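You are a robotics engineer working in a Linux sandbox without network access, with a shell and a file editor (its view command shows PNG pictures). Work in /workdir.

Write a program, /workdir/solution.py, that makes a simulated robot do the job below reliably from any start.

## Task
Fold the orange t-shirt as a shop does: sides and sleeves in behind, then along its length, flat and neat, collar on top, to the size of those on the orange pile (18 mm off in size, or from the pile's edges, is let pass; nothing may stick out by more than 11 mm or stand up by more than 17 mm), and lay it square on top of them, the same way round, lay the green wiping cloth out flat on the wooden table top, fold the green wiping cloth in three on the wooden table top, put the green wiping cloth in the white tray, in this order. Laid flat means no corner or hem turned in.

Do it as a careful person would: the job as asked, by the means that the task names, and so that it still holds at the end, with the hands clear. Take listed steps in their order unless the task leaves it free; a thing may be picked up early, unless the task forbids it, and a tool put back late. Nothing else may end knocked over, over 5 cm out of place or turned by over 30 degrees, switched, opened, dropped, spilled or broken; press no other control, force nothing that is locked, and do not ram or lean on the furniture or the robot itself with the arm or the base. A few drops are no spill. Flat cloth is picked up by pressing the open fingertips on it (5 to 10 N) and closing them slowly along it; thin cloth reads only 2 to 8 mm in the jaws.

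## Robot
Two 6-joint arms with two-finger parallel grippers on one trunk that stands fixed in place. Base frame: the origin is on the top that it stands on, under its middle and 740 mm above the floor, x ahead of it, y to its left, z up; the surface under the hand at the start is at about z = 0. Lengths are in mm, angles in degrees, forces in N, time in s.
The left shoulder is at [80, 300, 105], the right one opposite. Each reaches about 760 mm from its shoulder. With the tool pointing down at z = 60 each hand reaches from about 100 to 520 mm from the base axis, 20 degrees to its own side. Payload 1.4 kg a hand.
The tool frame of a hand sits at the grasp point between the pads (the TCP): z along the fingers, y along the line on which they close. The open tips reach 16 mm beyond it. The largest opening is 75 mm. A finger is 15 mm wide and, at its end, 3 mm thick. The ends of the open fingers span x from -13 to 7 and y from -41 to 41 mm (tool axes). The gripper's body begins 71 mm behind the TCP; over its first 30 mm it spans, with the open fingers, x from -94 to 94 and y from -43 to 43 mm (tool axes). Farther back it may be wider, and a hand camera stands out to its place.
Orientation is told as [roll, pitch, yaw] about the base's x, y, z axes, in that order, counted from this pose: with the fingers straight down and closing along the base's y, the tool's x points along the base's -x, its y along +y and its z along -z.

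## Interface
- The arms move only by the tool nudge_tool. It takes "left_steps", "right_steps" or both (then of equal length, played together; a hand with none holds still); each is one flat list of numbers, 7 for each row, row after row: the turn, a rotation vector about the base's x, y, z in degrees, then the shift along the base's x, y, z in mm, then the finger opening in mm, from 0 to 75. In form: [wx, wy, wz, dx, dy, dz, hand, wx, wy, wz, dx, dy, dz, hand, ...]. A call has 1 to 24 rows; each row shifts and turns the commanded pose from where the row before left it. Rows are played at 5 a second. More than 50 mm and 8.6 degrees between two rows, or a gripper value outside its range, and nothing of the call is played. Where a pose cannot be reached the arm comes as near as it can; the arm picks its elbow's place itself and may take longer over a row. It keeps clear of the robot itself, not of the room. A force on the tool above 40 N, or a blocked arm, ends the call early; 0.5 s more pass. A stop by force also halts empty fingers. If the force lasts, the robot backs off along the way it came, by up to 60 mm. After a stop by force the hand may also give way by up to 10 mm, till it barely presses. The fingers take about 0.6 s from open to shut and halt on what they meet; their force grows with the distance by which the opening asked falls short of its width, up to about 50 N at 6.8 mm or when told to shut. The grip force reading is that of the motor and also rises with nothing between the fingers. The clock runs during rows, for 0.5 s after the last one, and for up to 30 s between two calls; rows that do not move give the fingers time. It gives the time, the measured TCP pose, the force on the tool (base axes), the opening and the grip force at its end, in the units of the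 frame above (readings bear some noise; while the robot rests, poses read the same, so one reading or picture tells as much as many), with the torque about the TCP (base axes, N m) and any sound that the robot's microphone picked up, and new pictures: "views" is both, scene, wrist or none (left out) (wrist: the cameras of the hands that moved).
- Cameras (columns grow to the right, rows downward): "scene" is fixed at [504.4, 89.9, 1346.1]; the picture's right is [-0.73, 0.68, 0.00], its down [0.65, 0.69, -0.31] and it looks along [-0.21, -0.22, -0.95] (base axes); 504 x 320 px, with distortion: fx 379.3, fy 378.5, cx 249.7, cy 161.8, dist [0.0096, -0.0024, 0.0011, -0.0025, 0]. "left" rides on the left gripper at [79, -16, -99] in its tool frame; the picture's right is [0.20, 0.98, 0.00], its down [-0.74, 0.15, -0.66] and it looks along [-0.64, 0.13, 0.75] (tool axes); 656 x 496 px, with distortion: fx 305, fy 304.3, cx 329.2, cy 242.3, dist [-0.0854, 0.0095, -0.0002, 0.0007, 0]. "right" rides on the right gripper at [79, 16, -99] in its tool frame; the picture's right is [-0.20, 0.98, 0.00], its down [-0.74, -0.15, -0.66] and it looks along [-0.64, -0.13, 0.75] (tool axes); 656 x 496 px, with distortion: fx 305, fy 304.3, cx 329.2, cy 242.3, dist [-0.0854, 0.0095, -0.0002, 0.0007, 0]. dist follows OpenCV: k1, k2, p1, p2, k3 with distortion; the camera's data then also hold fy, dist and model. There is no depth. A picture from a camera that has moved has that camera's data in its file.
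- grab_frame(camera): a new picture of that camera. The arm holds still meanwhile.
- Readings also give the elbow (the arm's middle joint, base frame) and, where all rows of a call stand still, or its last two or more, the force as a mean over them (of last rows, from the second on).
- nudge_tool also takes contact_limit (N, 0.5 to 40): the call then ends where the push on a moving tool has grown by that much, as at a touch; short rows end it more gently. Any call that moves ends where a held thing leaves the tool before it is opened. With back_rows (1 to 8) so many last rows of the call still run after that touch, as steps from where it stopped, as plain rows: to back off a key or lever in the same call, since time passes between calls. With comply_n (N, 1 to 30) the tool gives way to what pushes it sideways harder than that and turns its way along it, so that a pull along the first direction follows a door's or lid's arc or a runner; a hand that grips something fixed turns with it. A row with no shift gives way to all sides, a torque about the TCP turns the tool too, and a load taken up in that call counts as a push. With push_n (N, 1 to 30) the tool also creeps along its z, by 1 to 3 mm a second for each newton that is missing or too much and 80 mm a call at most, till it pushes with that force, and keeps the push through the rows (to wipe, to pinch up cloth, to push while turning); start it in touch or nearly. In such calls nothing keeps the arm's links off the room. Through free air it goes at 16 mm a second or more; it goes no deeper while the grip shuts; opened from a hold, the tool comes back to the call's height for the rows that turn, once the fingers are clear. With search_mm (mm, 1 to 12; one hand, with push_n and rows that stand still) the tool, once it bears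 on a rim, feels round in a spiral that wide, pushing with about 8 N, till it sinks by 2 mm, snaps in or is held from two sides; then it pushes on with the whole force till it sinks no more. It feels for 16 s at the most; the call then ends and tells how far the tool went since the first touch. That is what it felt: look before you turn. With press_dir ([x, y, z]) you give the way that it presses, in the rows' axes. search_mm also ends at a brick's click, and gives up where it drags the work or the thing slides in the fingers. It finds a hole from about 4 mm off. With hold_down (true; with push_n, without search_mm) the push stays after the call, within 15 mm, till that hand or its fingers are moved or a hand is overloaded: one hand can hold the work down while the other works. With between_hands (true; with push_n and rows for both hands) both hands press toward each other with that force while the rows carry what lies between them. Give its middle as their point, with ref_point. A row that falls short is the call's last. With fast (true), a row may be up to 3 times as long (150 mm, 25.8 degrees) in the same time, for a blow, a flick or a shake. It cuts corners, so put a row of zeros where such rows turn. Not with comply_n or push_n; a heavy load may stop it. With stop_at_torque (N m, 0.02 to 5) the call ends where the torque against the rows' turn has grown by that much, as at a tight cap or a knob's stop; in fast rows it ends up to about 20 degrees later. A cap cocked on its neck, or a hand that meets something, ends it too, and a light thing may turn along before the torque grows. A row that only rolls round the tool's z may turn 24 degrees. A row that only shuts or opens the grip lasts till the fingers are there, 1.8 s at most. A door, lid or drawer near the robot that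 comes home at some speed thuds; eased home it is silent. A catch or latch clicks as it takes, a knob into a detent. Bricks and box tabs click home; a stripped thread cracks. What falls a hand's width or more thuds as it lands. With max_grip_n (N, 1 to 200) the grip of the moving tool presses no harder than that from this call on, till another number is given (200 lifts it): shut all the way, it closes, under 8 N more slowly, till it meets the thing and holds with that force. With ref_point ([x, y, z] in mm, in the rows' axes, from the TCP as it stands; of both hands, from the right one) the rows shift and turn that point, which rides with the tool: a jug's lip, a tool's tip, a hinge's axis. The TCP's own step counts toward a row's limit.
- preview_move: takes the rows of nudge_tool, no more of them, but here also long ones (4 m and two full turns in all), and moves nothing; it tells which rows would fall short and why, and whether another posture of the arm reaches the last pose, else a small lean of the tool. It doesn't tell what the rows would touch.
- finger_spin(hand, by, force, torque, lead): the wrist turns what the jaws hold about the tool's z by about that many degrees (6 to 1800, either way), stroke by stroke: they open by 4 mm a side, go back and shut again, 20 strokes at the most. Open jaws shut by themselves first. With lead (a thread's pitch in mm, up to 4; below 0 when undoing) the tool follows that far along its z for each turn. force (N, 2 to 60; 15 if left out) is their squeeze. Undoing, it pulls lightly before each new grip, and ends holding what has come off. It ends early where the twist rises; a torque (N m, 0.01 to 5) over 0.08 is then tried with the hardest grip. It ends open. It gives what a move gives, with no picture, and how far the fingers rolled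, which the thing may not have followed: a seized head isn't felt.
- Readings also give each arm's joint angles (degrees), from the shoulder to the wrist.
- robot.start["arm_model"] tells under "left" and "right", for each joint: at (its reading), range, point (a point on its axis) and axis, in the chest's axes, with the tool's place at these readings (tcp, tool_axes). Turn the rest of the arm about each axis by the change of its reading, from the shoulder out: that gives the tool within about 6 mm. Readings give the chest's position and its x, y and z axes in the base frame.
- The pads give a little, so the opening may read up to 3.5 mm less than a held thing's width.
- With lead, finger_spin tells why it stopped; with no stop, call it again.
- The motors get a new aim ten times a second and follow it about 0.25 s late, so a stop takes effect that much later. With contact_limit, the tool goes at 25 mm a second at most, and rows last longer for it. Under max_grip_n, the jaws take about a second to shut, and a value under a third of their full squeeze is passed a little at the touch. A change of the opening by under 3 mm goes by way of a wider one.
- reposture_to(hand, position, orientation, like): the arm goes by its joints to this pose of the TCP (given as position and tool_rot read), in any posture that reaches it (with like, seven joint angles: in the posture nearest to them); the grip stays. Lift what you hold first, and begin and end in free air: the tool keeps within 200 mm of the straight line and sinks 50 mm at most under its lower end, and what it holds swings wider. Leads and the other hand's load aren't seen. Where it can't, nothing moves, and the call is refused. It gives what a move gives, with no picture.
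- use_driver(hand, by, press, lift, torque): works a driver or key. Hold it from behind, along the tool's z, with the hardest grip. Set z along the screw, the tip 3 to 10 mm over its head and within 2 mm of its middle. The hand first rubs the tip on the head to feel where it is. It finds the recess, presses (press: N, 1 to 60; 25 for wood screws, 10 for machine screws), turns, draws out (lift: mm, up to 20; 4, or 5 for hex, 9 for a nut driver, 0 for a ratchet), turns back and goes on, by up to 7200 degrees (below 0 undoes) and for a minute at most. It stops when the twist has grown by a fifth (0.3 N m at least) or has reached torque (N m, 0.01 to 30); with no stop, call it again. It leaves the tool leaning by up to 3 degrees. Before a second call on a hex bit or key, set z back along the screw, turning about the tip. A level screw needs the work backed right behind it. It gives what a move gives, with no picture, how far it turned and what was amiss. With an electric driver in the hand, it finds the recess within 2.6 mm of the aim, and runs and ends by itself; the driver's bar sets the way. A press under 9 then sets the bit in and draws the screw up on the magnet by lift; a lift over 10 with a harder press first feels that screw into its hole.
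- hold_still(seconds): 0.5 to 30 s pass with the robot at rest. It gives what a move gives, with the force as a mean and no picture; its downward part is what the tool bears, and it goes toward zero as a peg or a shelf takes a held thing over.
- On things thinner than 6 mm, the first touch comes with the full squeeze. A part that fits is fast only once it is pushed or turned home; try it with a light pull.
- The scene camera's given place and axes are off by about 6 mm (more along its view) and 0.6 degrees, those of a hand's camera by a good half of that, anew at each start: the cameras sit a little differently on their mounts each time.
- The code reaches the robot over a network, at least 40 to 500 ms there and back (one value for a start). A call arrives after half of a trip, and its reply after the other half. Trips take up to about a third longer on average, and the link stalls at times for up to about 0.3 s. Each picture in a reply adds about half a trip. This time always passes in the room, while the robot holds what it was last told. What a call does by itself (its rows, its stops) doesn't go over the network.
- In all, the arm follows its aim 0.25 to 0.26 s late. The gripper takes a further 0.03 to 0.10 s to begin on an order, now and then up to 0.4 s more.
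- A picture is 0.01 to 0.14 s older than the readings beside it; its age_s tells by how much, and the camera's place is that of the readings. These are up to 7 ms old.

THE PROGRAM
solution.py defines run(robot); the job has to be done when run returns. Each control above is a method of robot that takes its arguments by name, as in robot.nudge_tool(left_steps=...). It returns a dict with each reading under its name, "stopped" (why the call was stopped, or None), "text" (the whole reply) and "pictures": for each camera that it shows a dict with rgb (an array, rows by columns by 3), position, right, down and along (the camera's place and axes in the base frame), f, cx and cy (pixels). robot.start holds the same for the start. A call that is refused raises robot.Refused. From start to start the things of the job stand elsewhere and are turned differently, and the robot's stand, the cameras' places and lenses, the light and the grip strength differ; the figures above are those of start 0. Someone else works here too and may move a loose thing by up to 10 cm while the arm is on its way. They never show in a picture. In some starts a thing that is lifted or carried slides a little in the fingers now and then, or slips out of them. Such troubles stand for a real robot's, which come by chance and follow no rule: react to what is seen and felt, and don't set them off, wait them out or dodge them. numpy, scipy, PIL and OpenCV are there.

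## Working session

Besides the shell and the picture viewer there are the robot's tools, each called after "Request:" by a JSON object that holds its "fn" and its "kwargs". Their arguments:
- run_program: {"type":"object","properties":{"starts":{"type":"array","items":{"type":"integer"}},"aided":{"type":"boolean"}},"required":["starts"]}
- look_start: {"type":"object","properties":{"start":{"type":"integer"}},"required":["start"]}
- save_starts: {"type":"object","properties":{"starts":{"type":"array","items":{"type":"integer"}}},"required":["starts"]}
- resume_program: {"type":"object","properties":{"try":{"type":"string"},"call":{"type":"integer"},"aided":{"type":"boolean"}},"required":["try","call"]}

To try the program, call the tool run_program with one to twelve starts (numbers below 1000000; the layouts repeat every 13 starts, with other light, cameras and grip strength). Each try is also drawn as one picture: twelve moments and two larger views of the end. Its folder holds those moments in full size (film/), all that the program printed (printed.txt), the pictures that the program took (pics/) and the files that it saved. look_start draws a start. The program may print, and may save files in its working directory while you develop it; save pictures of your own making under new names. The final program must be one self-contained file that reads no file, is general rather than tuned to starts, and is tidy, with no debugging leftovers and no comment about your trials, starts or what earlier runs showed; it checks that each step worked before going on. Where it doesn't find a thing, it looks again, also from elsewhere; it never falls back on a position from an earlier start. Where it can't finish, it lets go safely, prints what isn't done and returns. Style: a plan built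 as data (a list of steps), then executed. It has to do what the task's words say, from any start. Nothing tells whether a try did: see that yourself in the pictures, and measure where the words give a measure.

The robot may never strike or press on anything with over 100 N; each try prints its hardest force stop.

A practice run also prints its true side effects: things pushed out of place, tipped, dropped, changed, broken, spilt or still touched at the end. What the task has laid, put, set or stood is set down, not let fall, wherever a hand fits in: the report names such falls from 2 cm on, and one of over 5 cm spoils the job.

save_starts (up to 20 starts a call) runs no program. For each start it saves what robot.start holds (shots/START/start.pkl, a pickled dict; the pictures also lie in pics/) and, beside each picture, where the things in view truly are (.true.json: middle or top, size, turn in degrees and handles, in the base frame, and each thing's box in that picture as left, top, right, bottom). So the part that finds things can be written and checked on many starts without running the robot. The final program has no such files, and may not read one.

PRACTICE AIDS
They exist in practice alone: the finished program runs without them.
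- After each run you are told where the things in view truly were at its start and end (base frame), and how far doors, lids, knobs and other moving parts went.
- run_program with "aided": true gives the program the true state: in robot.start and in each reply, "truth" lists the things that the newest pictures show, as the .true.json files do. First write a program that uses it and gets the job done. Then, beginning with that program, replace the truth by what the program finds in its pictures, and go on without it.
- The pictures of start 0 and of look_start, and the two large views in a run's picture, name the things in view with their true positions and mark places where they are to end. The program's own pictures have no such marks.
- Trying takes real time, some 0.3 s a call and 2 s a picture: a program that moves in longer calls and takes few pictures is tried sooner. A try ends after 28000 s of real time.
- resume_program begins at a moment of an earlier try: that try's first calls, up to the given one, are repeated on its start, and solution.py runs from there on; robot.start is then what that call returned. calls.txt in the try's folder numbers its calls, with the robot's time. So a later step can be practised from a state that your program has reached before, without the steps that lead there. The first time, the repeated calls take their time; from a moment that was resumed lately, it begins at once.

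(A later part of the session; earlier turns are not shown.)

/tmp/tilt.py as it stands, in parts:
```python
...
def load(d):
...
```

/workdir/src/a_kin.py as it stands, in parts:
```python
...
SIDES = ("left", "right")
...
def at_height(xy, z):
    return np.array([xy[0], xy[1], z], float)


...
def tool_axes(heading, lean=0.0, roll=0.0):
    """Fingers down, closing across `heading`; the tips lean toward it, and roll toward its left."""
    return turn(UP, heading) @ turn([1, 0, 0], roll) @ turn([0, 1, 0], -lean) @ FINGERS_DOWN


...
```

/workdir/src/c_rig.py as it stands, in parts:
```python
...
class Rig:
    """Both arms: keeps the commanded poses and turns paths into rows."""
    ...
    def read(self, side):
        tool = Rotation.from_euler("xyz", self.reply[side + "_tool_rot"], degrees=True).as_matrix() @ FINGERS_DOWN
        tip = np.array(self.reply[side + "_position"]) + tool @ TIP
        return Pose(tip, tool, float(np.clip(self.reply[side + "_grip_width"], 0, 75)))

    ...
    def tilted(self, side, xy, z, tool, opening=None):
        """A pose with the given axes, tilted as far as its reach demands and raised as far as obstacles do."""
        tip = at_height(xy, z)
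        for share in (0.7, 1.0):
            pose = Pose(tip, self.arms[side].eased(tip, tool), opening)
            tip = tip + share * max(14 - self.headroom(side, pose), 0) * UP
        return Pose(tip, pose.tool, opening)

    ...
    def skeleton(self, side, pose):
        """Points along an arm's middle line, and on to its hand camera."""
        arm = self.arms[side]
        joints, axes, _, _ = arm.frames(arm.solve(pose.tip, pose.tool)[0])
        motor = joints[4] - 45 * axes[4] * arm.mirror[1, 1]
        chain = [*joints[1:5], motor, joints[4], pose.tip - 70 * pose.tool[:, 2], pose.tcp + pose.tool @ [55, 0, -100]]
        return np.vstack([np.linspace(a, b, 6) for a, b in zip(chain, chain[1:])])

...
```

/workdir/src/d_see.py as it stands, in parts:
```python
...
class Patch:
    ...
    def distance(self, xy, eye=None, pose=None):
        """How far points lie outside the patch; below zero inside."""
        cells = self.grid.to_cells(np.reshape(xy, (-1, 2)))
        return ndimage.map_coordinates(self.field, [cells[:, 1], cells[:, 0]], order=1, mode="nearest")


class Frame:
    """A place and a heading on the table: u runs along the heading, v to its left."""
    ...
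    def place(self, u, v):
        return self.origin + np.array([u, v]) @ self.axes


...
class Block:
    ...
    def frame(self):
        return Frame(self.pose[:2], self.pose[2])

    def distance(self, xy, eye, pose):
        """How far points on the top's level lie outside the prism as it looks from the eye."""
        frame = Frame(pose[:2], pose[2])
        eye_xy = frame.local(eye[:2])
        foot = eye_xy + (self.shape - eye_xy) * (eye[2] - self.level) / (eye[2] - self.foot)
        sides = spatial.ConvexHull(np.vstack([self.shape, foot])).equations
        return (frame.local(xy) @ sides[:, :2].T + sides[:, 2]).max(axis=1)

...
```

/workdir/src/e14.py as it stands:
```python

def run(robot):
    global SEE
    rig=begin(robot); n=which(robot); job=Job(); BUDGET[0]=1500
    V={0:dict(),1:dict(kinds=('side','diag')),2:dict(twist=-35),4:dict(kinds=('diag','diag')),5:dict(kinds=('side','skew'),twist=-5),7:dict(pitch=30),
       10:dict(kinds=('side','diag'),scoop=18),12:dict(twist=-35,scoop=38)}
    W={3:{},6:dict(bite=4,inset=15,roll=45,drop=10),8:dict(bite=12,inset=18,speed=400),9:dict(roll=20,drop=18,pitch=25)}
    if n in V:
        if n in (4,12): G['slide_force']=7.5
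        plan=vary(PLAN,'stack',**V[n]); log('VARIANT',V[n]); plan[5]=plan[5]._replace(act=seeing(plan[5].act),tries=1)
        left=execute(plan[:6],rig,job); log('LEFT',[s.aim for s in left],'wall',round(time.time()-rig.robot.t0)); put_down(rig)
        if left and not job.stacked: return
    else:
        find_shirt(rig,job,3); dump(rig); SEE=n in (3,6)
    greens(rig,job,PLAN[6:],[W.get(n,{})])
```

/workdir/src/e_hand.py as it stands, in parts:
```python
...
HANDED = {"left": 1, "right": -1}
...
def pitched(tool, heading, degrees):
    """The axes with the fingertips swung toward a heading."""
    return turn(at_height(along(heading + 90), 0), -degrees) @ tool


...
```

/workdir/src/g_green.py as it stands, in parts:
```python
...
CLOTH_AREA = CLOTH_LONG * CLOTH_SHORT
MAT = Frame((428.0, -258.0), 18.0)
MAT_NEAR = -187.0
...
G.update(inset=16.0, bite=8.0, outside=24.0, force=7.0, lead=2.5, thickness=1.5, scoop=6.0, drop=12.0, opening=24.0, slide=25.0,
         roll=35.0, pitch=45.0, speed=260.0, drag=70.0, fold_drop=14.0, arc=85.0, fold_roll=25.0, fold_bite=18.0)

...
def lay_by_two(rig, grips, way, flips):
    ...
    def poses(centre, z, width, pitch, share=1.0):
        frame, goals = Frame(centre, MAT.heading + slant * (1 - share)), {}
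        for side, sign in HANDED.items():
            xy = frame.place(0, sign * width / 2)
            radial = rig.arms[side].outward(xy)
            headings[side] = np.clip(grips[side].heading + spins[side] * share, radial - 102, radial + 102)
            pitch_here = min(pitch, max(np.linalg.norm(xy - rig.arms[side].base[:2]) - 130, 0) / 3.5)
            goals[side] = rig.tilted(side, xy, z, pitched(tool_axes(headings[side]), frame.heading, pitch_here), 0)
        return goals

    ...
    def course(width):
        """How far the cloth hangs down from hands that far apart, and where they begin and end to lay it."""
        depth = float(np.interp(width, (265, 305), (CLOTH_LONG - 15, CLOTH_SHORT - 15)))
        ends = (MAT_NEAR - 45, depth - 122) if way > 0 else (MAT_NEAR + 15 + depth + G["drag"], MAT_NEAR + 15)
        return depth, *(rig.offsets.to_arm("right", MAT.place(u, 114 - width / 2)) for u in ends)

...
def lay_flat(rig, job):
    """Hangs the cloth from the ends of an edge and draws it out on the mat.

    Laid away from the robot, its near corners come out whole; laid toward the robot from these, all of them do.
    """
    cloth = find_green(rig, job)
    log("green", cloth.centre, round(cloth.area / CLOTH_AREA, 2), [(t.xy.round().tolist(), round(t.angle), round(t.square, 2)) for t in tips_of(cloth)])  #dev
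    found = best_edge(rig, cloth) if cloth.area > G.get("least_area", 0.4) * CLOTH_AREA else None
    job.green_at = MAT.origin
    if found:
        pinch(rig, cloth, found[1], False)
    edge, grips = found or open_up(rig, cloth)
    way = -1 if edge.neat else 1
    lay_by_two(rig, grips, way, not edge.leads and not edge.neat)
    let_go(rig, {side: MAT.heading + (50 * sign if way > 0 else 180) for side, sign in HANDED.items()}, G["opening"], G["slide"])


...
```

```bash
cd /workdir; cat src/c_rig.py; cat tools/mock.py
```

```text
# ------------------------------------------------------------------ motion

HULL = np.array([(x, y, z) for x in (-86, -40, 6) for y in (-48, 0, 48) for z in (-71, -101)]
                + [(x, y, z) for x in (60, 96) for y in (-36, 0, 36) for z in (-82, -120)], float)


class Pose:
    def __init__(self, tip, tool, opening=None):
        self.tip, self.tool, self.opening = np.array(tip, float), np.array(tool, float), opening

    @property
    def tcp(self):
        return self.tip - self.tool @ TIP

    def shifted(self, by, opening=None):
        return Pose(self.tip + by, self.tool, self.opening if opening is None else opening)

    def toward(self, other, share):
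        spin = Rotation.from_rotvec(turn_between(self.tool, other.tool) * share, degrees=True).as_matrix()
        return Pose(self.tip + (other.tip - self.tip) * share, spin @ self.tool,
                    self.opening + (other.opening - self.opening) * share)


class Offsets:
    """How far the scene camera's map lies from each hand's readings, learnt from the hand cameras.

    A Gaussian process: both hands share the scene camera's error, and each adds its own.
    """

    MIDDLE = np.array([400.0, -200.0])

    def __init__(self):
        self.samples = []

    def add(self, side, xy, shift):
        self.samples.append((side, np.array(xy), np.array(shift)))

    def covariance(self, side_a, a, side_b, b):
        linear = 0.018 ** 2 * ((a - self.MIDDLE) @ (b - self.MIDDLE))
        own = 5 ** 2 + linear + 3 ** 2 * math.exp(-np.sum((a - b) ** 2) / (2 * 150 ** 2))
        return 12 ** 2 + linear + (side_a == side_b) * own

    def at(self, side, xy):
        """The shift from reading to map there, and how unsure it is."""
        if not self.samples:
            return np.zeros(2), 18.0
        xy = np.array(xy[:2], float)
        known = np.array([[self.covariance(*a[:2], *b[:2]) for b in self.samples] for a in self.samples])
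        link = np.array([self.covariance(side, xy, *a[:2]) for a in self.samples])
        weights = np.linalg.solve(known + 9 * np.eye(len(link)), link)
        doubt = max(self.covariance(side, xy, side, xy) - weights @ link, 0)
        return weights @ np.array([a[2] for a in self.samples]), math.sqrt(doubt + 25)

    def to_arm(self, side, xy):
        return np.array(xy[:2]) - self.at(side, xy)[0]


PARKED = {"left": 0.0, "right": -85.0}
PARKED_AHEAD = {"left": 0.0, "right": 35.0}
PARKED_RIGHT = {"left": -70.0, "right": -85.0}
LOOKOUTS = (("left", (400, 200)), ("right", (420, -230)), ("right", (230, -540)))


class Rig:
    """Both arms: keeps the commanded poses and turns paths into rows."""

    def __init__(self, robot):
        self.robot, self.reply = robot, dict(robot.start)
        self.arms = {side: Arm(side, robot.start) for side in SIDES}
        self.aim = {side: self.read(side) for side in SIDES}
        self.adrift = set()
        self.offsets = Offsets()
        self.obstacles = {}
        self.scene = None

    def read(self, side):
        tool = Rotation.from_euler("xyz", self.reply[side + "_tool_rot"], degrees=True).as_matrix() @ FINGERS_DOWN
        tip = np.array(self.reply[side + "_position"]) + tool @ TIP
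        return Pose(tip, tool, float(np.clip(self.reply[side + "_grip_width"], 0, 75)))

    def rows_along(self, paths, speed, grip_speed):
        """One pose a row for each hand; the hands pass their waypoints together."""
        def between(starts, goals, shift, spin, opening):
            count = max(max(np.linalg.norm(goal.tcp - starts[side].tcp) / shift, abs(goal.opening - starts[side].opening) / opening,
                            np.linalg.norm(turn_between(starts[side].tool, goal.tool)) / spin, 1) for side, goal in goals.items())
            count = math.ceil(count - 1e-6)
            return [{side: starts[side].toward(goal, (n + 1) / count) for side, goal in goals.items()} for n in range(count)]

        last = {side: self.aim[side] for side in paths}
        rows = [last]
        for k in range(max(map(len, paths.values()))):
            goals = {side: path[min(k, len(path) - 1)] for side, path in paths.items()}
            goals = {side: Pose(goal.tip, goal.tool, last[side].opening if goal.opening is None else goal.opening)
                     for side, goal in goals.items()}
            for row in between(last, goals, min(speed / 5, 120), np.clip(speed / 25, 8, 20), grip_speed / 5):
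                reached = {side: Pose(*self.arms[side].nearest(pose.tip, pose.tool), pose.opening) for side, pose in row.items()}
                rows += between(rows[-1], reached, 145, 25, 80)
            last = goals
        return {side: [row[side] for row in rows[1:]] for side in paths}

    def move(self, paths, speed=200.0, grip_speed=150.0, **options):
        """Plays the waypoints of one hand or both. Tells why it stopped early, else None."""
        rows, self.scene = self.rows_along(paths, speed, grip_speed), None
        count = len(next(iter(rows.values())))
        for first in range(0, count, 24):
            steps = {}
            for side in rows:
                poses = [self.aim[side]] + rows[side][first:first + 24]
                steps[side + "_steps"] = [[*turn_between(a.tool, b.tool), *(b.tcp - a.tcp), min(max(b.opening, 0), 75)]
                                          for a, b in zip(poses, poses[1:])]
                self.aim[side] = poses[-1]
            table = np.vstack(list(steps.values()))
            extra = dict(options)
            if np.linalg.norm(table[:, :3], axis=1).max() > 8.5 or np.linalg.norm(table[:, 3:6], axis=1).max() > 49.5:
                extra["fast"] = True
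            self.reply = self.robot.nudge_tool(**{k: [float(v) for row in t for v in row] for k, t in steps.items()}, **extra)
            short = [line for line in self.reply["text"].splitlines() if "out of reach" in line]
            if self.reply["stopped"] or short:
                for side in rows:
                    here = self.read(side)
                    self.aim[side] = Pose(here.tip, here.tool, self.aim[side].opening)
                self.adrift |= set(rows)
                return self.reply["stopped"] or short[0]
        return None

    def pose(self, side, xy, z, heading=None, opening=None, lean=0.0, roll=0.0):
        """A pose with the fingers as steep as the arm allows, but leaning by at least `lean`."""
        arm, tip = self.arms[side], at_height(xy, z)
        heading = arm.outward(tip) if heading is None else heading
        return Pose(tip, tool_axes(heading, arm.easy_lean(tip, heading, roll, lean), roll), opening)

    def headroom(self, side, pose):
        """How far the gripper's body and camera are above the table and the obstacles, which are blocks with their heights."""
        hull = pose.tcp + HULL @ pose.tool.T
        xy, floor = hull[:, :2] + self.offsets.at(side, pose.tip)[0], np.zeros(len(hull))
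        for block, top in self.obstacles.items():
            gap = (np.abs(block.frame.local(xy)) - [block.length / 2, block.width / 2]).max(axis=1)
            floor = np.maximum(floor, top - 2.5 * np.maximum(gap - 6, 0))
        return (hull[:, 2] - floor).min()

    def tilted(self, side, xy, z, tool, opening=None):
        """A pose with the given axes, tilted as far as its reach demands and raised as far as obstacles do."""
        tip = at_height(xy, z)
        for share in (0.7, 1.0):
            pose = Pose(tip, self.arms[side].eased(tip, tool), opening)
            tip = tip + share * max(14 - self.headroom(side, pose), 0) * UP
        return Pose(tip, pose.tool, opening)

    def contact(self, side, xy):
        """What the tip's height reads when it touches the table; the arm sags as it stretches."""
        return 2 + 6 * (np.linalg.norm(np.asarray(xy)[:2] - self.arms[side].base[:2]) / 600) ** 2

    def droop(self, pose):
        """How a leaning hand hangs in the play of its joints, unseen by the readings: a turn in the tool's axes."""
        pull = np.cross(pose.tool[:, 2], -UP)
        return pose.tool.T @ unit(pull) * 3.5 * math.tanh(np.linalg.norm(pull) / 0.25)

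    def pressing(self, side, pose, newtons, sideways=(0, 0)):
        return Pose(*self.arms[side].pushing(pose.tip, pose.tool, at_height(sideways, -newtons)), pose.opening)

    def by_joints(self, side, start, goal, count):
        """Waypoints from one pose to another, straight in the joints, which keeps them within reach."""
        arm = self.arms[side]
        q0, q1 = arm.solve(start.tip, start.tool)[0], arm.solve(goal.tip, goal.tool)[0]
        return [Pose(*arm.frames(q0 + (q1 - q0) * (k + 1) / count)[2:], goal.opening) for k in range(count)]

    def travel(self, goals, **options):
        """Free moves from poses above the work to others."""
        count = 1
        for side, goal in goals.items():
            arm, start = self.arms[side], self.aim[side]
            swing = np.abs(arm.solve(goal.tip, goal.tool)[0] - arm.solve(start.tip, start.tool)[0]).max()
            count = max(count, math.ceil(np.linalg.norm(goal.tip - start.tip) / 80), math.ceil(swing / 16))
        paths = {side: self.by_joints(side, self.aim[side], goal, count) for side, goal in goals.items()}
        return self.move(paths, speed=600, grip_speed=400, **options)

    def park(self, headings=PARKED):
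        """Draws the arms back from the table's middle, out of the scene camera's way."""
        goals = {side: self.pose(side, self.arms[side].base[:2] + 200 * along(heading), 200) for side, heading in headings.items()}
        goals = {side: goal for side, goal in goals.items() if np.linalg.norm(goal.tip - self.aim[side].tip) > 1}
        if goals:
            self.travel(goals)
        for side in self.adrift & set(goals):
            goal = goals[side]
            joints = np.insert(self.arms[side].solve(goal.tip, goal.tool)[0], 2, 0.0)
            angles = Rotation.from_matrix(goal.tool @ FINGERS_DOWN).as_euler("xyz", degrees=True)
            self.reply = self.robot.reposture_to(hand=side, position=goal.tcp.tolist(), orientation=angles.tolist(),
                                                 like=joints.tolist())
            self.aim[side] = Pose(goal.tip, goal.tool, self.aim[side].opening)
            self.adrift.discard(side)

    def skeleton(self, side, pose):
        """Points along an arm's middle line, and on to its hand camera."""
        arm = self.arms[side]
        joints, axes, _, _ = arm.frames(arm.solve(pose.tip, pose.tool)[0])
        motor = joints[4] - 45 * axes[4] * arm.mirror[1, 1]
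        chain = [*joints[1:5], motor, joints[4], pose.tip - 70 * pose.tool[:, 2], pose.tcp + pose.tool @ [55, 0, -100]]
        return np.vstack([np.linspace(a, b, 6) for a, b in zip(chain, chain[1:])])

    def look(self, name):
        """A camera's picture; that of the scene is kept till an arm moves."""
        if name == "scene" and self.scene:
            return self.scene
        picture = Picture(self.robot.grab_frame(camera=name)["pictures"][name])
        if name in SIDES:
            picture.hide_gripper(self.read(name))
        else:
            self.scene = picture
            for side in SIDES:
                picture.hide_arm(self.skeleton(side, self.read(side)))
            report(self, picture)  #dev
        return picture

    def views(self, parking):
        """Pictures of the table: from the scene camera with the arms here and there, then from the hands held high."""
        for headings in [parking] + [other for other in (PARKED, PARKED_AHEAD, PARKED_RIGHT) if other is not parking]:
            self.park(headings)
            yield self.look("scene")
        for side, xy in LOOKOUTS:
            self.park()
            self.travel({side: self.pose(side, xy, 300, lean=30)})
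            yield self.look(side)
"""kinematic mock: python3 tools/mock.py START ; cloth states are scripted by step name"""
import sys,os,pickle,json,numpy as np,cv2,time
os.makedirs('/tmp/mock',exist_ok=True); os.chdir('/tmp/mock'); os.system('rm -f /tmp/mock/*')
S={}; exec(open('/workdir/solution.py').read(),S); globals().update({k:v for k,v in S.items() if not k.startswith('__')})
n=int(sys.argv[1]); start=pickle.load(open(f'/workdir/shots/{n}/start.pkl','rb')); TT=json.load(open(f'/workdir/shots/{n}/pics/000_scene.true.json'))['things']
T={t['name']:t for t in sorted(TT,key=lambda t:t.get('centre',[0,0,0])[2])}
HALF=np.array([(3,0),(0,30),(-11,60),(1,82),(11,113),(37,170),(88,257),(106,278),(203,222),(197,184),(484,182)],float)
mir=lambda h:np.vstack([h,h[::-1]*[1,-1]]); put=lambda F,p:F.origin+np.array(p,float)@F.axes
neck=np.array(T['orange t-shirt']['neck'][:2]); F0=Frame(neck,0)
STRIP=np.array([(3,0),(-11,60),(8,100),(484,102)],float); box=lambda a,b:[(-a/2,-b/2),(-a/2,b/2),(a/2,b/2),(a/2,-b/2)]
P=T['folded orange t-shirt']; PF=Frame(P['centre'][:2],P['yaw']-90); W=T['white tray']; WF=Frame(W['centre'][:2],W['yaw'])
gc=np.array(T['green wiping cloth']['centre'][:2])
class World:
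    shirt=put(F0,mir(HALF)); green=gc+np.array([(-125,10),(-40,70),(50,60),(85,-35),(20,-105),(-35,-65)]); F=F0; gz=3; sz=3; k=0
w=World()
def render(cam):
    c=Camera(cam); im=np.zeros(c.rgb.shape,np.uint8); im[:]=(170,140,100)
    def poly(p,z,col,z0=None):
        p=np.vstack([np.linspace(a,b,12) for a,b in zip(p,np.roll(p,-1,0))])
        q=c.project(np.column_stack([p,np.full(len(p),z)]))
        if z0 is not None: q=np.vstack([q,c.project(np.column_stack([p,np.full(len(p),z0)]))])
        q=q[q[:,0]>-5000]
        if len(q)>2:
            q=(q*16).astype(np.int32); cv2.fillPoly(im,[cv2.convexHull(q) if z0 is not None else q],col,shift=4)
    poly(put(WF,box(310,180)),25,(190,188,182),0); poly(put(PF,mir(np.array(PILE_OUTLINE,float))),33,(180,90,35),6)
    if w.shirt is not None: poly(w.shirt,w.sz,(200,112,58))
    poly(w.green,w.gz,(50,110,75)); return dict(cam,rgb=cv2.GaussianBlur(im,(0,0),.7))
class Robot:
    class Refused(Exception): pass
    def __init__(s):
        s.start=start; s.r={k:v for k,v in start.items() if k!='pictures'}; s.r['stopped']=None; s.r['text']=''
        s.arm={d:Arm(d,start) for d in SIDES}; s.tcp={d:np.array(start[d+'_position']) for d in SIDES}; s.w={d:75 for d in SIDES}
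        s.R={d:Rotation.from_euler('xyz',start[d+'_tool_rot'],degrees=True).as_matrix()@FINGERS_DOWN for d in SIDES}; s.worst={}
    def slack(s):
        v=s.tcp['left']+s.R['left']@TIP-s.tcp['right']-s.R['right']@TIP; lim=400 if where('open_up') else 205
        return unit(v)*max(np.linalg.norm(v)-lim,0) if where('lay_by_two') and max(s.w.values())<1 and s.tcp['right'][2]>150 else 0
    def out(s):
        for d in SIDES:
            tcp=s.tcp[d].copy(); tcp[2]+=max(0,2-(tcp+s.R[d]@TIP)[2])
            s.r[d+'_position']=tcp+(s.slack() if d=='right' else 0); s.r[d+'_tool_rot']=Rotation.from_matrix(s.R[d]@FINGERS_DOWN).as_euler('xyz',degrees=True); s.r[d+'_grip_width']=max(s.w[d],3.5)
        return dict(s.r)
    def nudge_tool(s,left_steps=None,right_steps=None,fast=False,**kw):
        st={d:np.reshape(v,(-1,7)) for d,v in (('left',left_steps),('right',right_steps)) if v}; N=len(next(iter(st.values()))); assert N<=24; msg={}
        was=getattr(s,'pin',False)
        for k in range(N):
            for d,t in st.items():
                r=t[k]; f=3 if fast else 1; assert np.linalg.norm(r[:3])<=8.6*f and np.linalg.norm(r[3:6])<=50*f,(d,k,r)
                s.tcp[d]=s.tcp[d]+r[3:6]; s.R[d]=Rotation.from_rotvec(r[:3],degrees=True).as_matrix()@s.R[d]; s.w[d]=r[6]
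                p=Pose(s.tcp[d]+s.R[d]@TIP,s.R[d]); q,m=s.arm[d].solve(p.tip,p.tool)
                if m<.5 or abs(q[5])>118: msg['limit'+d]=(q.round(),round(m))
                if clearance(p)<12: msg['low'+d]=round(clearance(p))
                pts=p.tcp+HULL@p.tool.T; ins=(np.abs(PF.local(pts[:,:2]))<[125,110]).all(1)
                if ins.any() and pts[ins,2].min()<(72 if w.shirt is None else 45): msg['pile'+d]=round(pts[ins,2].min())
            if pts[:,1].max()>440: msg['wall']=round(pts[:,1].max())
            class G: arms=s.arm
            g=spatial.distance.cdist(*[Rig.skeleton(G,d,Pose(s.tcp[d]+s.R[d]@TIP,s.R[d])) for d in SIDES]).min()
            if g<118: msg['gap']=min(round(g),msg.get('gap',999))
        if msg: S['log']('   !!',msg)
        s.r['clock']+=N*.2+.7
        script(s)
        return s.out()
    def reposture_to(s,**kw): return s.out()
    def grab_frame(s,camera):
        cam=dict(start['pictures'][camera]); r=s.out()
        if camera in SIDES:
            g=1 if camera=='right' else -1; R=s.R[camera]
            cam['position']=r[camera+'_position']+R@[79,16*g,-99]; cam['right']=R@[-0.2028*g,0.9792,0]; cam['down']=R@[-0.7390,-0.1531*g,-0.6561]; cam['along']=R@[-0.6425,-0.1331*g,0.7547]
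        r['pictures']={camera:render(cam)}; return r
def where(name):
    f=sys._getframe()
    while f:
        if f.f_code.co_name==name: return f.f_locals
        f=f.f_back
def script(r):
    L=where('fold_side')
    if L and where('carry'): w.shirt=put(F0,np.vstack([STRIP,(HALF if L['sign']>0 else STRIP)[::-1]*[1,-1]]))
    L=where('swing_strip')
    if L: G=L['goal']; w.F=Frame(G.place(11,0),G.heading); w.shirt=put(w.F,mir(STRIP)); w.sz=9
    if where('fold_length') and where('let_go'): w.shirt=put(Frame(w.F.place(365,0),w.F.heading),box(244,212)); w.sz=13
    if where('turn_round') and where('slide'): w.shirt=put(Frame((452,min(-180,P['centre'][1]-315)),11),box(244,212))
    if where('stack') and where('let_go'): w.shirt=put(PF,box(244,212)); w.sz=54
    if where('dump'): w.shirt=None
    if where('trail') and where('carry') and r.tcp['right'][2]<50:
        w.green=np.array([(275,-595),(230,-380),(310,-250 if w.k==0 else -175),(350,-370)]); w.k+=1
    L=where('lay_by_two')
    if L and r.tcp['right'][2]<60 and where('follow') and 'heights' in L:
        w.green=put(MAT,[(-93,-20),(114,130),(130,-90),(114,-300),(-93,-150),(-50,-85)]) if where('open_up') else put(Frame(MAT.place(60,0),18),box(340,245)) if L['way']>0 else put(MAT,box(376,246))
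        if L['way']>0 and not where('open_up'):
            w.b=getattr(w,'b',0)+1
            if w.b==1: w.green=put(Frame(MAT.place(60,0),18),[(-170,-60),(-170,122),(185,122),(185,-122),(-100,-122)])
    if where('fold_in_three') and where('let_go'): w.green=put(Frame(MAT.place(-123,0),18),box(128,245))
    if where('into_tray') and where('let_go'): w.green=put(WF,box(245,128))
r=Robot(); t=time.process_time(); S['run'](r); print('clock',r.r['clock'],'cpu',time.process_time()-t)
```

```bash
cd /workdir; python3 - <<'E'
p='src/g_green.py'; s=open(p).read()
s=s.replace("MAT = Frame((428.0, -258.0), 18.0)","MAT = Frame((446.0, -244.0), 12.0)")
s=s.replace("""            pitch_here = min(pitch, max(np.linalg.norm(xy - rig.arms[side].base[:2]) - 130, 0) / 3.5)
            goals[side] = rig.tilted(side, xy, z, pitched(tool_axes(headings[side]), frame.heading, pitch_here), 0)
""","""            room = max(np.linalg.norm(xy - rig.arms[side].base[:2]) - 130, 0) / 3.5 if side == "right" or way < 0 else max(xy[0] - 190, 0) / 2.5
            tool = pitched(tool_axes(headings[side]), frame.heading - 28 * sign * (way < 0), min(pitch, room))
            goals[side] = rig.tilted(side, xy, z, tool, 0)
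""")
s=s.replace("ends = (MAT_NEAR - 45, depth - 122)","ends = (MAT_NEAR - 50, depth - 143)")
s=s.replace("speed=260.0, drag=70.0","speed=260.0, drag=55.0")
open(p,'w').write(s)
p='tools/mock.py'; s=open(p).read()
s=s.replace("MAT.place(60,0),18","MAT.place(40,0),MAT.heading").replace("MAT.place(-123,0),18","MAT.place(-123,0),MAT.heading")
open(p,'w').write(s)
E
tools/build.sh a_kin.py b_cam.py c_rig.py d_see.py e_hand.py f_shirt.py g_green.py h_plan.py dev.py e14.py
for s in 3 0; do timeout 280 python3 tools/mock.py $s | tail -3; grep -E '!!|STEP|SETBACK|LEFT|^lay|^pair' /tmp/mock/log.txt | cut -c1-170; done
```

```text
built
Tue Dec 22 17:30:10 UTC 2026
clock 172.89999999999998 cpu 7.887511825000001
STEP lay the green cloth out flat call 10 t 13.4
lay 1 flips False slant -16 {'left': (-19, 16), 'right': (-54, 16)}
pair [([506.0, -96.0], 1.0), ([362.0, -280.0], 0.86)] 2.49 neat False leads False True
lay 1 flips True slant -50 {'left': (-2, 104), 'right': (-49, -29)}
   !! {'pileleft': 71}
   !! {'pileleft': 66}
STEP lay the green cloth out flat call 69 t 89.30000000000001
pair [([638.0, -79.0], 1.0), ([691.0, -314.0], 1.0)] 2.88 neat False leads True False
pair [([638.0, -79.0], 1.0), ([296.0, -150.0], 1.0)] 2.16 neat False leads False False
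pair [([296.0, -150.0], 1.0), ([408.0, -375.0], 0.0)] 1.15 neat False leads False True
lay 1 flips True slant 18 {'left': (-84, 6), 'right': (-55, -23)}
   !! {'pileleft': 67}
   !! {'pileleft': 55}
   !! {'pileleft': 67}
STEP lay the green cloth out flat call 88 t 112.0
pair [([296.0, -150.0], 1.0), ([348.0, -389.0], 1.0)] 3.25 neat True leads False True
lay -1 flips False slant 0 {'left': (-77, -1), 'right': (-74, -4)}
   !! {'gap': 106}
STEP fold the green cloth in three call 108 t 132.39999999999998
   !! {'pileleft': 59}
   !! {'pileleft': 53}
STEP put the green cloth in the tray call 125 t 147.59999999999997
LEFT [] wall 8
clock 284.8999999999999 cpu 15.463214516
STEP fold the shirt's left side in call 2 t 1.9000000000000001
STEP fold the shirt's right side in call 17 t 20.8
STEP bring the shirt within reach of both hands call 32 t 39.3
STEP fold the shirt along its length call 36 t 47.8
STEP turn the shirt the same way round as the pile call 53 t 66.4
STEP lay the shirt on the pile call 58 t 82.4
LEFT [] wall 8
STEP lay the green cloth out flat call 97 t 120.69999999999997
lay 1 flips False slant -16 {'left': (-19, 16), 'right': (-54, 16)}
pair [([504.0, -92.0], 1.0), ([362.0, -282.0], 1.0)] 2.61 neat False leads False True
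lay 1 flips True slant -48 {'left': (-2, 104), 'right': (-49, -29)}
STEP lay the green cloth out flat call 146 t 196.19999999999993
pair [([640.0, -79.0], 1.0), ([689.0, -314.0], 1.0)] 2.95 neat False leads True False
pair [([640.0, -79.0], 1.0), ([295.0, -152.0], 1.0)] 2.24 neat False leads False False
pair [([295.0, -152.0], 1.0), ([332.0, -330.0], 0.0)] 0.98 neat False leads False True
   !! {'gap': 117}
   !! {'gap': 113}
lay 1 flips True slant 3 {'left': (-77, -1), 'right': (-57, -21)}
STEP lay the green cloth out flat call 163 t 223.99999999999991
pair [([295.0, -152.0], 1.0), ([344.0, -388.0], 1.0)] 3.33 neat True leads False True
lay -1 flips False slant 0 {'left': (-77, -1), 'right': (-74, -4)}
   !! {'gap': 108}
STEP fold the green cloth in three call 176 t 244.1999999999999
STEP put the green cloth in the tray call 189 t 258.9999999999999
LEFT [] wall 14
```

```bash
cd /workdir; cat > /tmp/g2.py <<'E'
import pickle,numpy as np
for f in 'a_kin b_cam c_rig d_see e_hand f_shirt'.split(): exec(open(f'/workdir/src/{f}.py').read())
np.set_printoptions(precision=1,suppress=True,linewidth=200)
class R: start=pickle.load(open('/workdir/shots/0/start.pkl','rb'))
rig=Rig(R)
for o,h in (((446,-244),12),((455,-244),12),((455,-255),12),((455,-262),8),((446,-274),12)):
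    M=Frame(o,h); out=[]
    for angl,angr,lean in ((28,28,35),(45,28,35),(28,0,35),(45,0,35),(28,-20,35),(45,0,28)):
        gs=[]
        for u,z in ((-172,15),(-120,60),(-60,130)):
            P={}
            for side,v,ang in (('left',114,angl),('right',-110,angr)):
                sg=HANDED[side]; d=h-sg*ang
                P[side]=rig.tilted(side,M.place(u,v),z,pitched(tool_axes(h-90),d,lean),0)
            gs.append(round(spatial.distance.cdist(*[rig.skeleton(s,P[s]) for s in SIDES]).min()))
        out.append(f'{angl}/{angr}/{lean}: {gs}')
    b=rig.arms['left'].base
    print(o,h,' | '.join(out),'fold',round(np.linalg.norm(M.place(65,105)-b[:2])),'start',round(np.linalg.norm(at_height(M.place(246,114),385)-b)-20))
E
python3 /tmp/g2.py
```

```text
(446, -244) 12 28/28/35: [136, 179, 189] | 45/28/35: [168, 209, 214] | 28/0/35: [135, 159, 165] | 45/0/35: [164, 188, 191] | 28/-20/35: [138, 149, 155] | 45/0/28: [171, 173, 183] fold 605 start 746
(455, -244) 12 28/28/35: [142, 182, 194] | 45/28/35: [174, 212, 214] | 28/0/35: [142, 159, 170] | 45/0/35: [172, 189, 191] | 28/-20/35: [145, 150, 160] | 45/0/28: [171, 173, 183] fold 611 start 753
(455, -255) 12 28/28/35: [135, 178, 199] | 45/28/35: [166, 208, 214] | 28/0/35: [136, 159, 175] | 45/0/35: [164, 189, 191] | 28/-20/35: [139, 150, 164] | 45/0/28: [171, 173, 191] fold 619 start 759
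(455, -262) 8 28/28/35: [148, 184, 195] | 45/28/35: [181, 214, 216] | 28/0/35: [149, 160, 171] | 45/0/35: [179, 190, 192] | 28/-20/35: [149, 151, 161] | 45/0/28: [172, 174, 192] fold 632 start 779
(446, -274) 12 28/28/35: [117, 160, 208] | 45/28/35: [148, 190, 218] | 28/0/35: [117, 159, 183] | 45/0/35: [145, 188, 194] | 28/-20/35: [121, 149, 172] | 45/0/28: [152, 172, 195] fold 627 start 762
```

```bash
cd /workdir; sed -i "s/if g<118: msg\['gap'\]=min(round(g),msg.get('gap',999))/if g<118 and g<msg.get('gap',999): msg['gap']=round(g); msg['at']=[(s.tcp[d]+s.R[d]@TIP).round().tolist() for d in SIDES]+[s.R['left'][:,2].round(2).tolist()]/" tools/mock.py
sed -i "s/msg\['pile'+d\]=round(pts\[ins,2\].min())/msg['pile'+d]=(round(pts[ins,2].min()),p.tip.round().tolist(),PF.local(pts[ins,:2])[np.argmin(pts[ins,2])].round().tolist())/" tools/mock.py
for s in 3; do timeout 280 python3 tools/mock.py $s | tail -3; grep -E '!!|STEP|SETBACK|LEFT|^lay|^pair' /tmp/mock/log.txt | cut -c1-200; done
```

```text
clock 172.89999999999998 cpu 7.300356321
STEP lay the green cloth out flat call 10 t 13.4
lay 1 flips False slant -16 {'left': (-19, 16), 'right': (-54, 16)}
pair [([506.0, -96.0], 1.0), ([362.0, -280.0], 0.86)] 2.49 neat False leads False True
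lay 1 flips True slant -50 {'left': (-2, 104), 'right': (-49, -29)}
   !! {'pileleft': (71, [637.0, -87.0, 24.0], [44.0, -86.0])}
   !! {'pileleft': (66, [649.0, -65.0, 35.0], [45.0, -106.0])}
STEP lay the green cloth out flat call 69 t 89.30000000000001
pair [([638.0, -79.0], 1.0), ([691.0, -314.0], 1.0)] 2.88 neat False leads True False
pair [([638.0, -79.0], 1.0), ([296.0, -150.0], 1.0)] 2.16 neat False leads False False
pair [([296.0, -150.0], 1.0), ([408.0, -375.0], 0.0)] 1.15 neat False leads False True
lay 1 flips True slant 18 {'left': (-84, 6), 'right': (-55, -23)}
   !! {'pileleft': (67, [615.0, -92.0, 58.0], [3.0, -75.0])}
   !! {'pileleft': (55, [637.0, -87.0, 51.0], [29.0, -68.0])}
   !! {'pileleft': (67, [649.0, -65.0, 63.0], [41.0, -46.0])}
STEP lay the green cloth out flat call 88 t 112.0
pair [([296.0, -150.0], 1.0), ([348.0, -389.0], 1.0)] 3.25 neat True leads False True
lay -1 flips False slant 0 {'left': (-77, -1), 'right': (-74, -4)}
   !! {'gap': 106, 'at': [[224.0, -175.0, 75.0], [268.0, -383.0, 75.0], [0.55, -0.16, -0.82]]}
STEP fold the green cloth in three call 108 t 132.39999999999998
   !! {'pileleft': (59, [462.0, -97.0, -23.0], [-11.0, -98.0])}
   !! {'pileleft': (53, [461.0, -108.0, -27.0], [-11.0, -107.0])}
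STEP put the green cloth in the tray call 125 t 147.59999999999997
LEFT [] wall 7
```

```bash
cd /workdir; python3 - <<'E'
p='src/g_green.py'; s=open(p).read()
s=s.replace("frame.heading - 28 * sign * (way < 0)","frame.heading - 35 * sign * (way < 0)")
s=s.replace("(50 * sign if way > 0 else 180)","sign * (50 if way > 0 else 150)")
open(p,'w').write(s)
E
tools/build.sh a_kin.py b_cam.py c_rig.py d_see.py e_hand.py f_shirt.py g_green.py h_plan.py dev.py e14.py
for s in 6 2; do timeout 280 python3 tools/mock.py $s | tail -3; grep -E '!!|SETBACK|LEFT' /tmp/mock/log.txt | cut -c1-200; done; mkdir -p old/src_020; cp src/*.py old/src_020/
```

```text
built
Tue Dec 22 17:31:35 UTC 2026
clock 203.9 cpu 8.131968592
LEFT [] wall 8
clock 285.0999999999999 cpu 15.268205157
LEFT [] wall 7
   !! {'gap': 112, 'at': [[302.0, -165.0, 51.0], [338.0, -316.0, 47.0], [0.19, -0.24, -0.95]]}
   !! {'gap': 107, 'at': [[292.0, -148.0, -15.0], [334.0, -324.0, -4.0], [0.15, -0.18, -0.97]]}
   !! {'gap': 103, 'at': [[321.0, -142.0, -21.0], [361.0, -314.0, -5.0], [0.19, -0.16, -0.97]]}
   !! {'gap': 117, 'at': [[316.0, -159.0, 15.0], [357.0, -313.0, 11.0], [0.19, -0.24, -0.95]]}
LEFT [] wall 13
```

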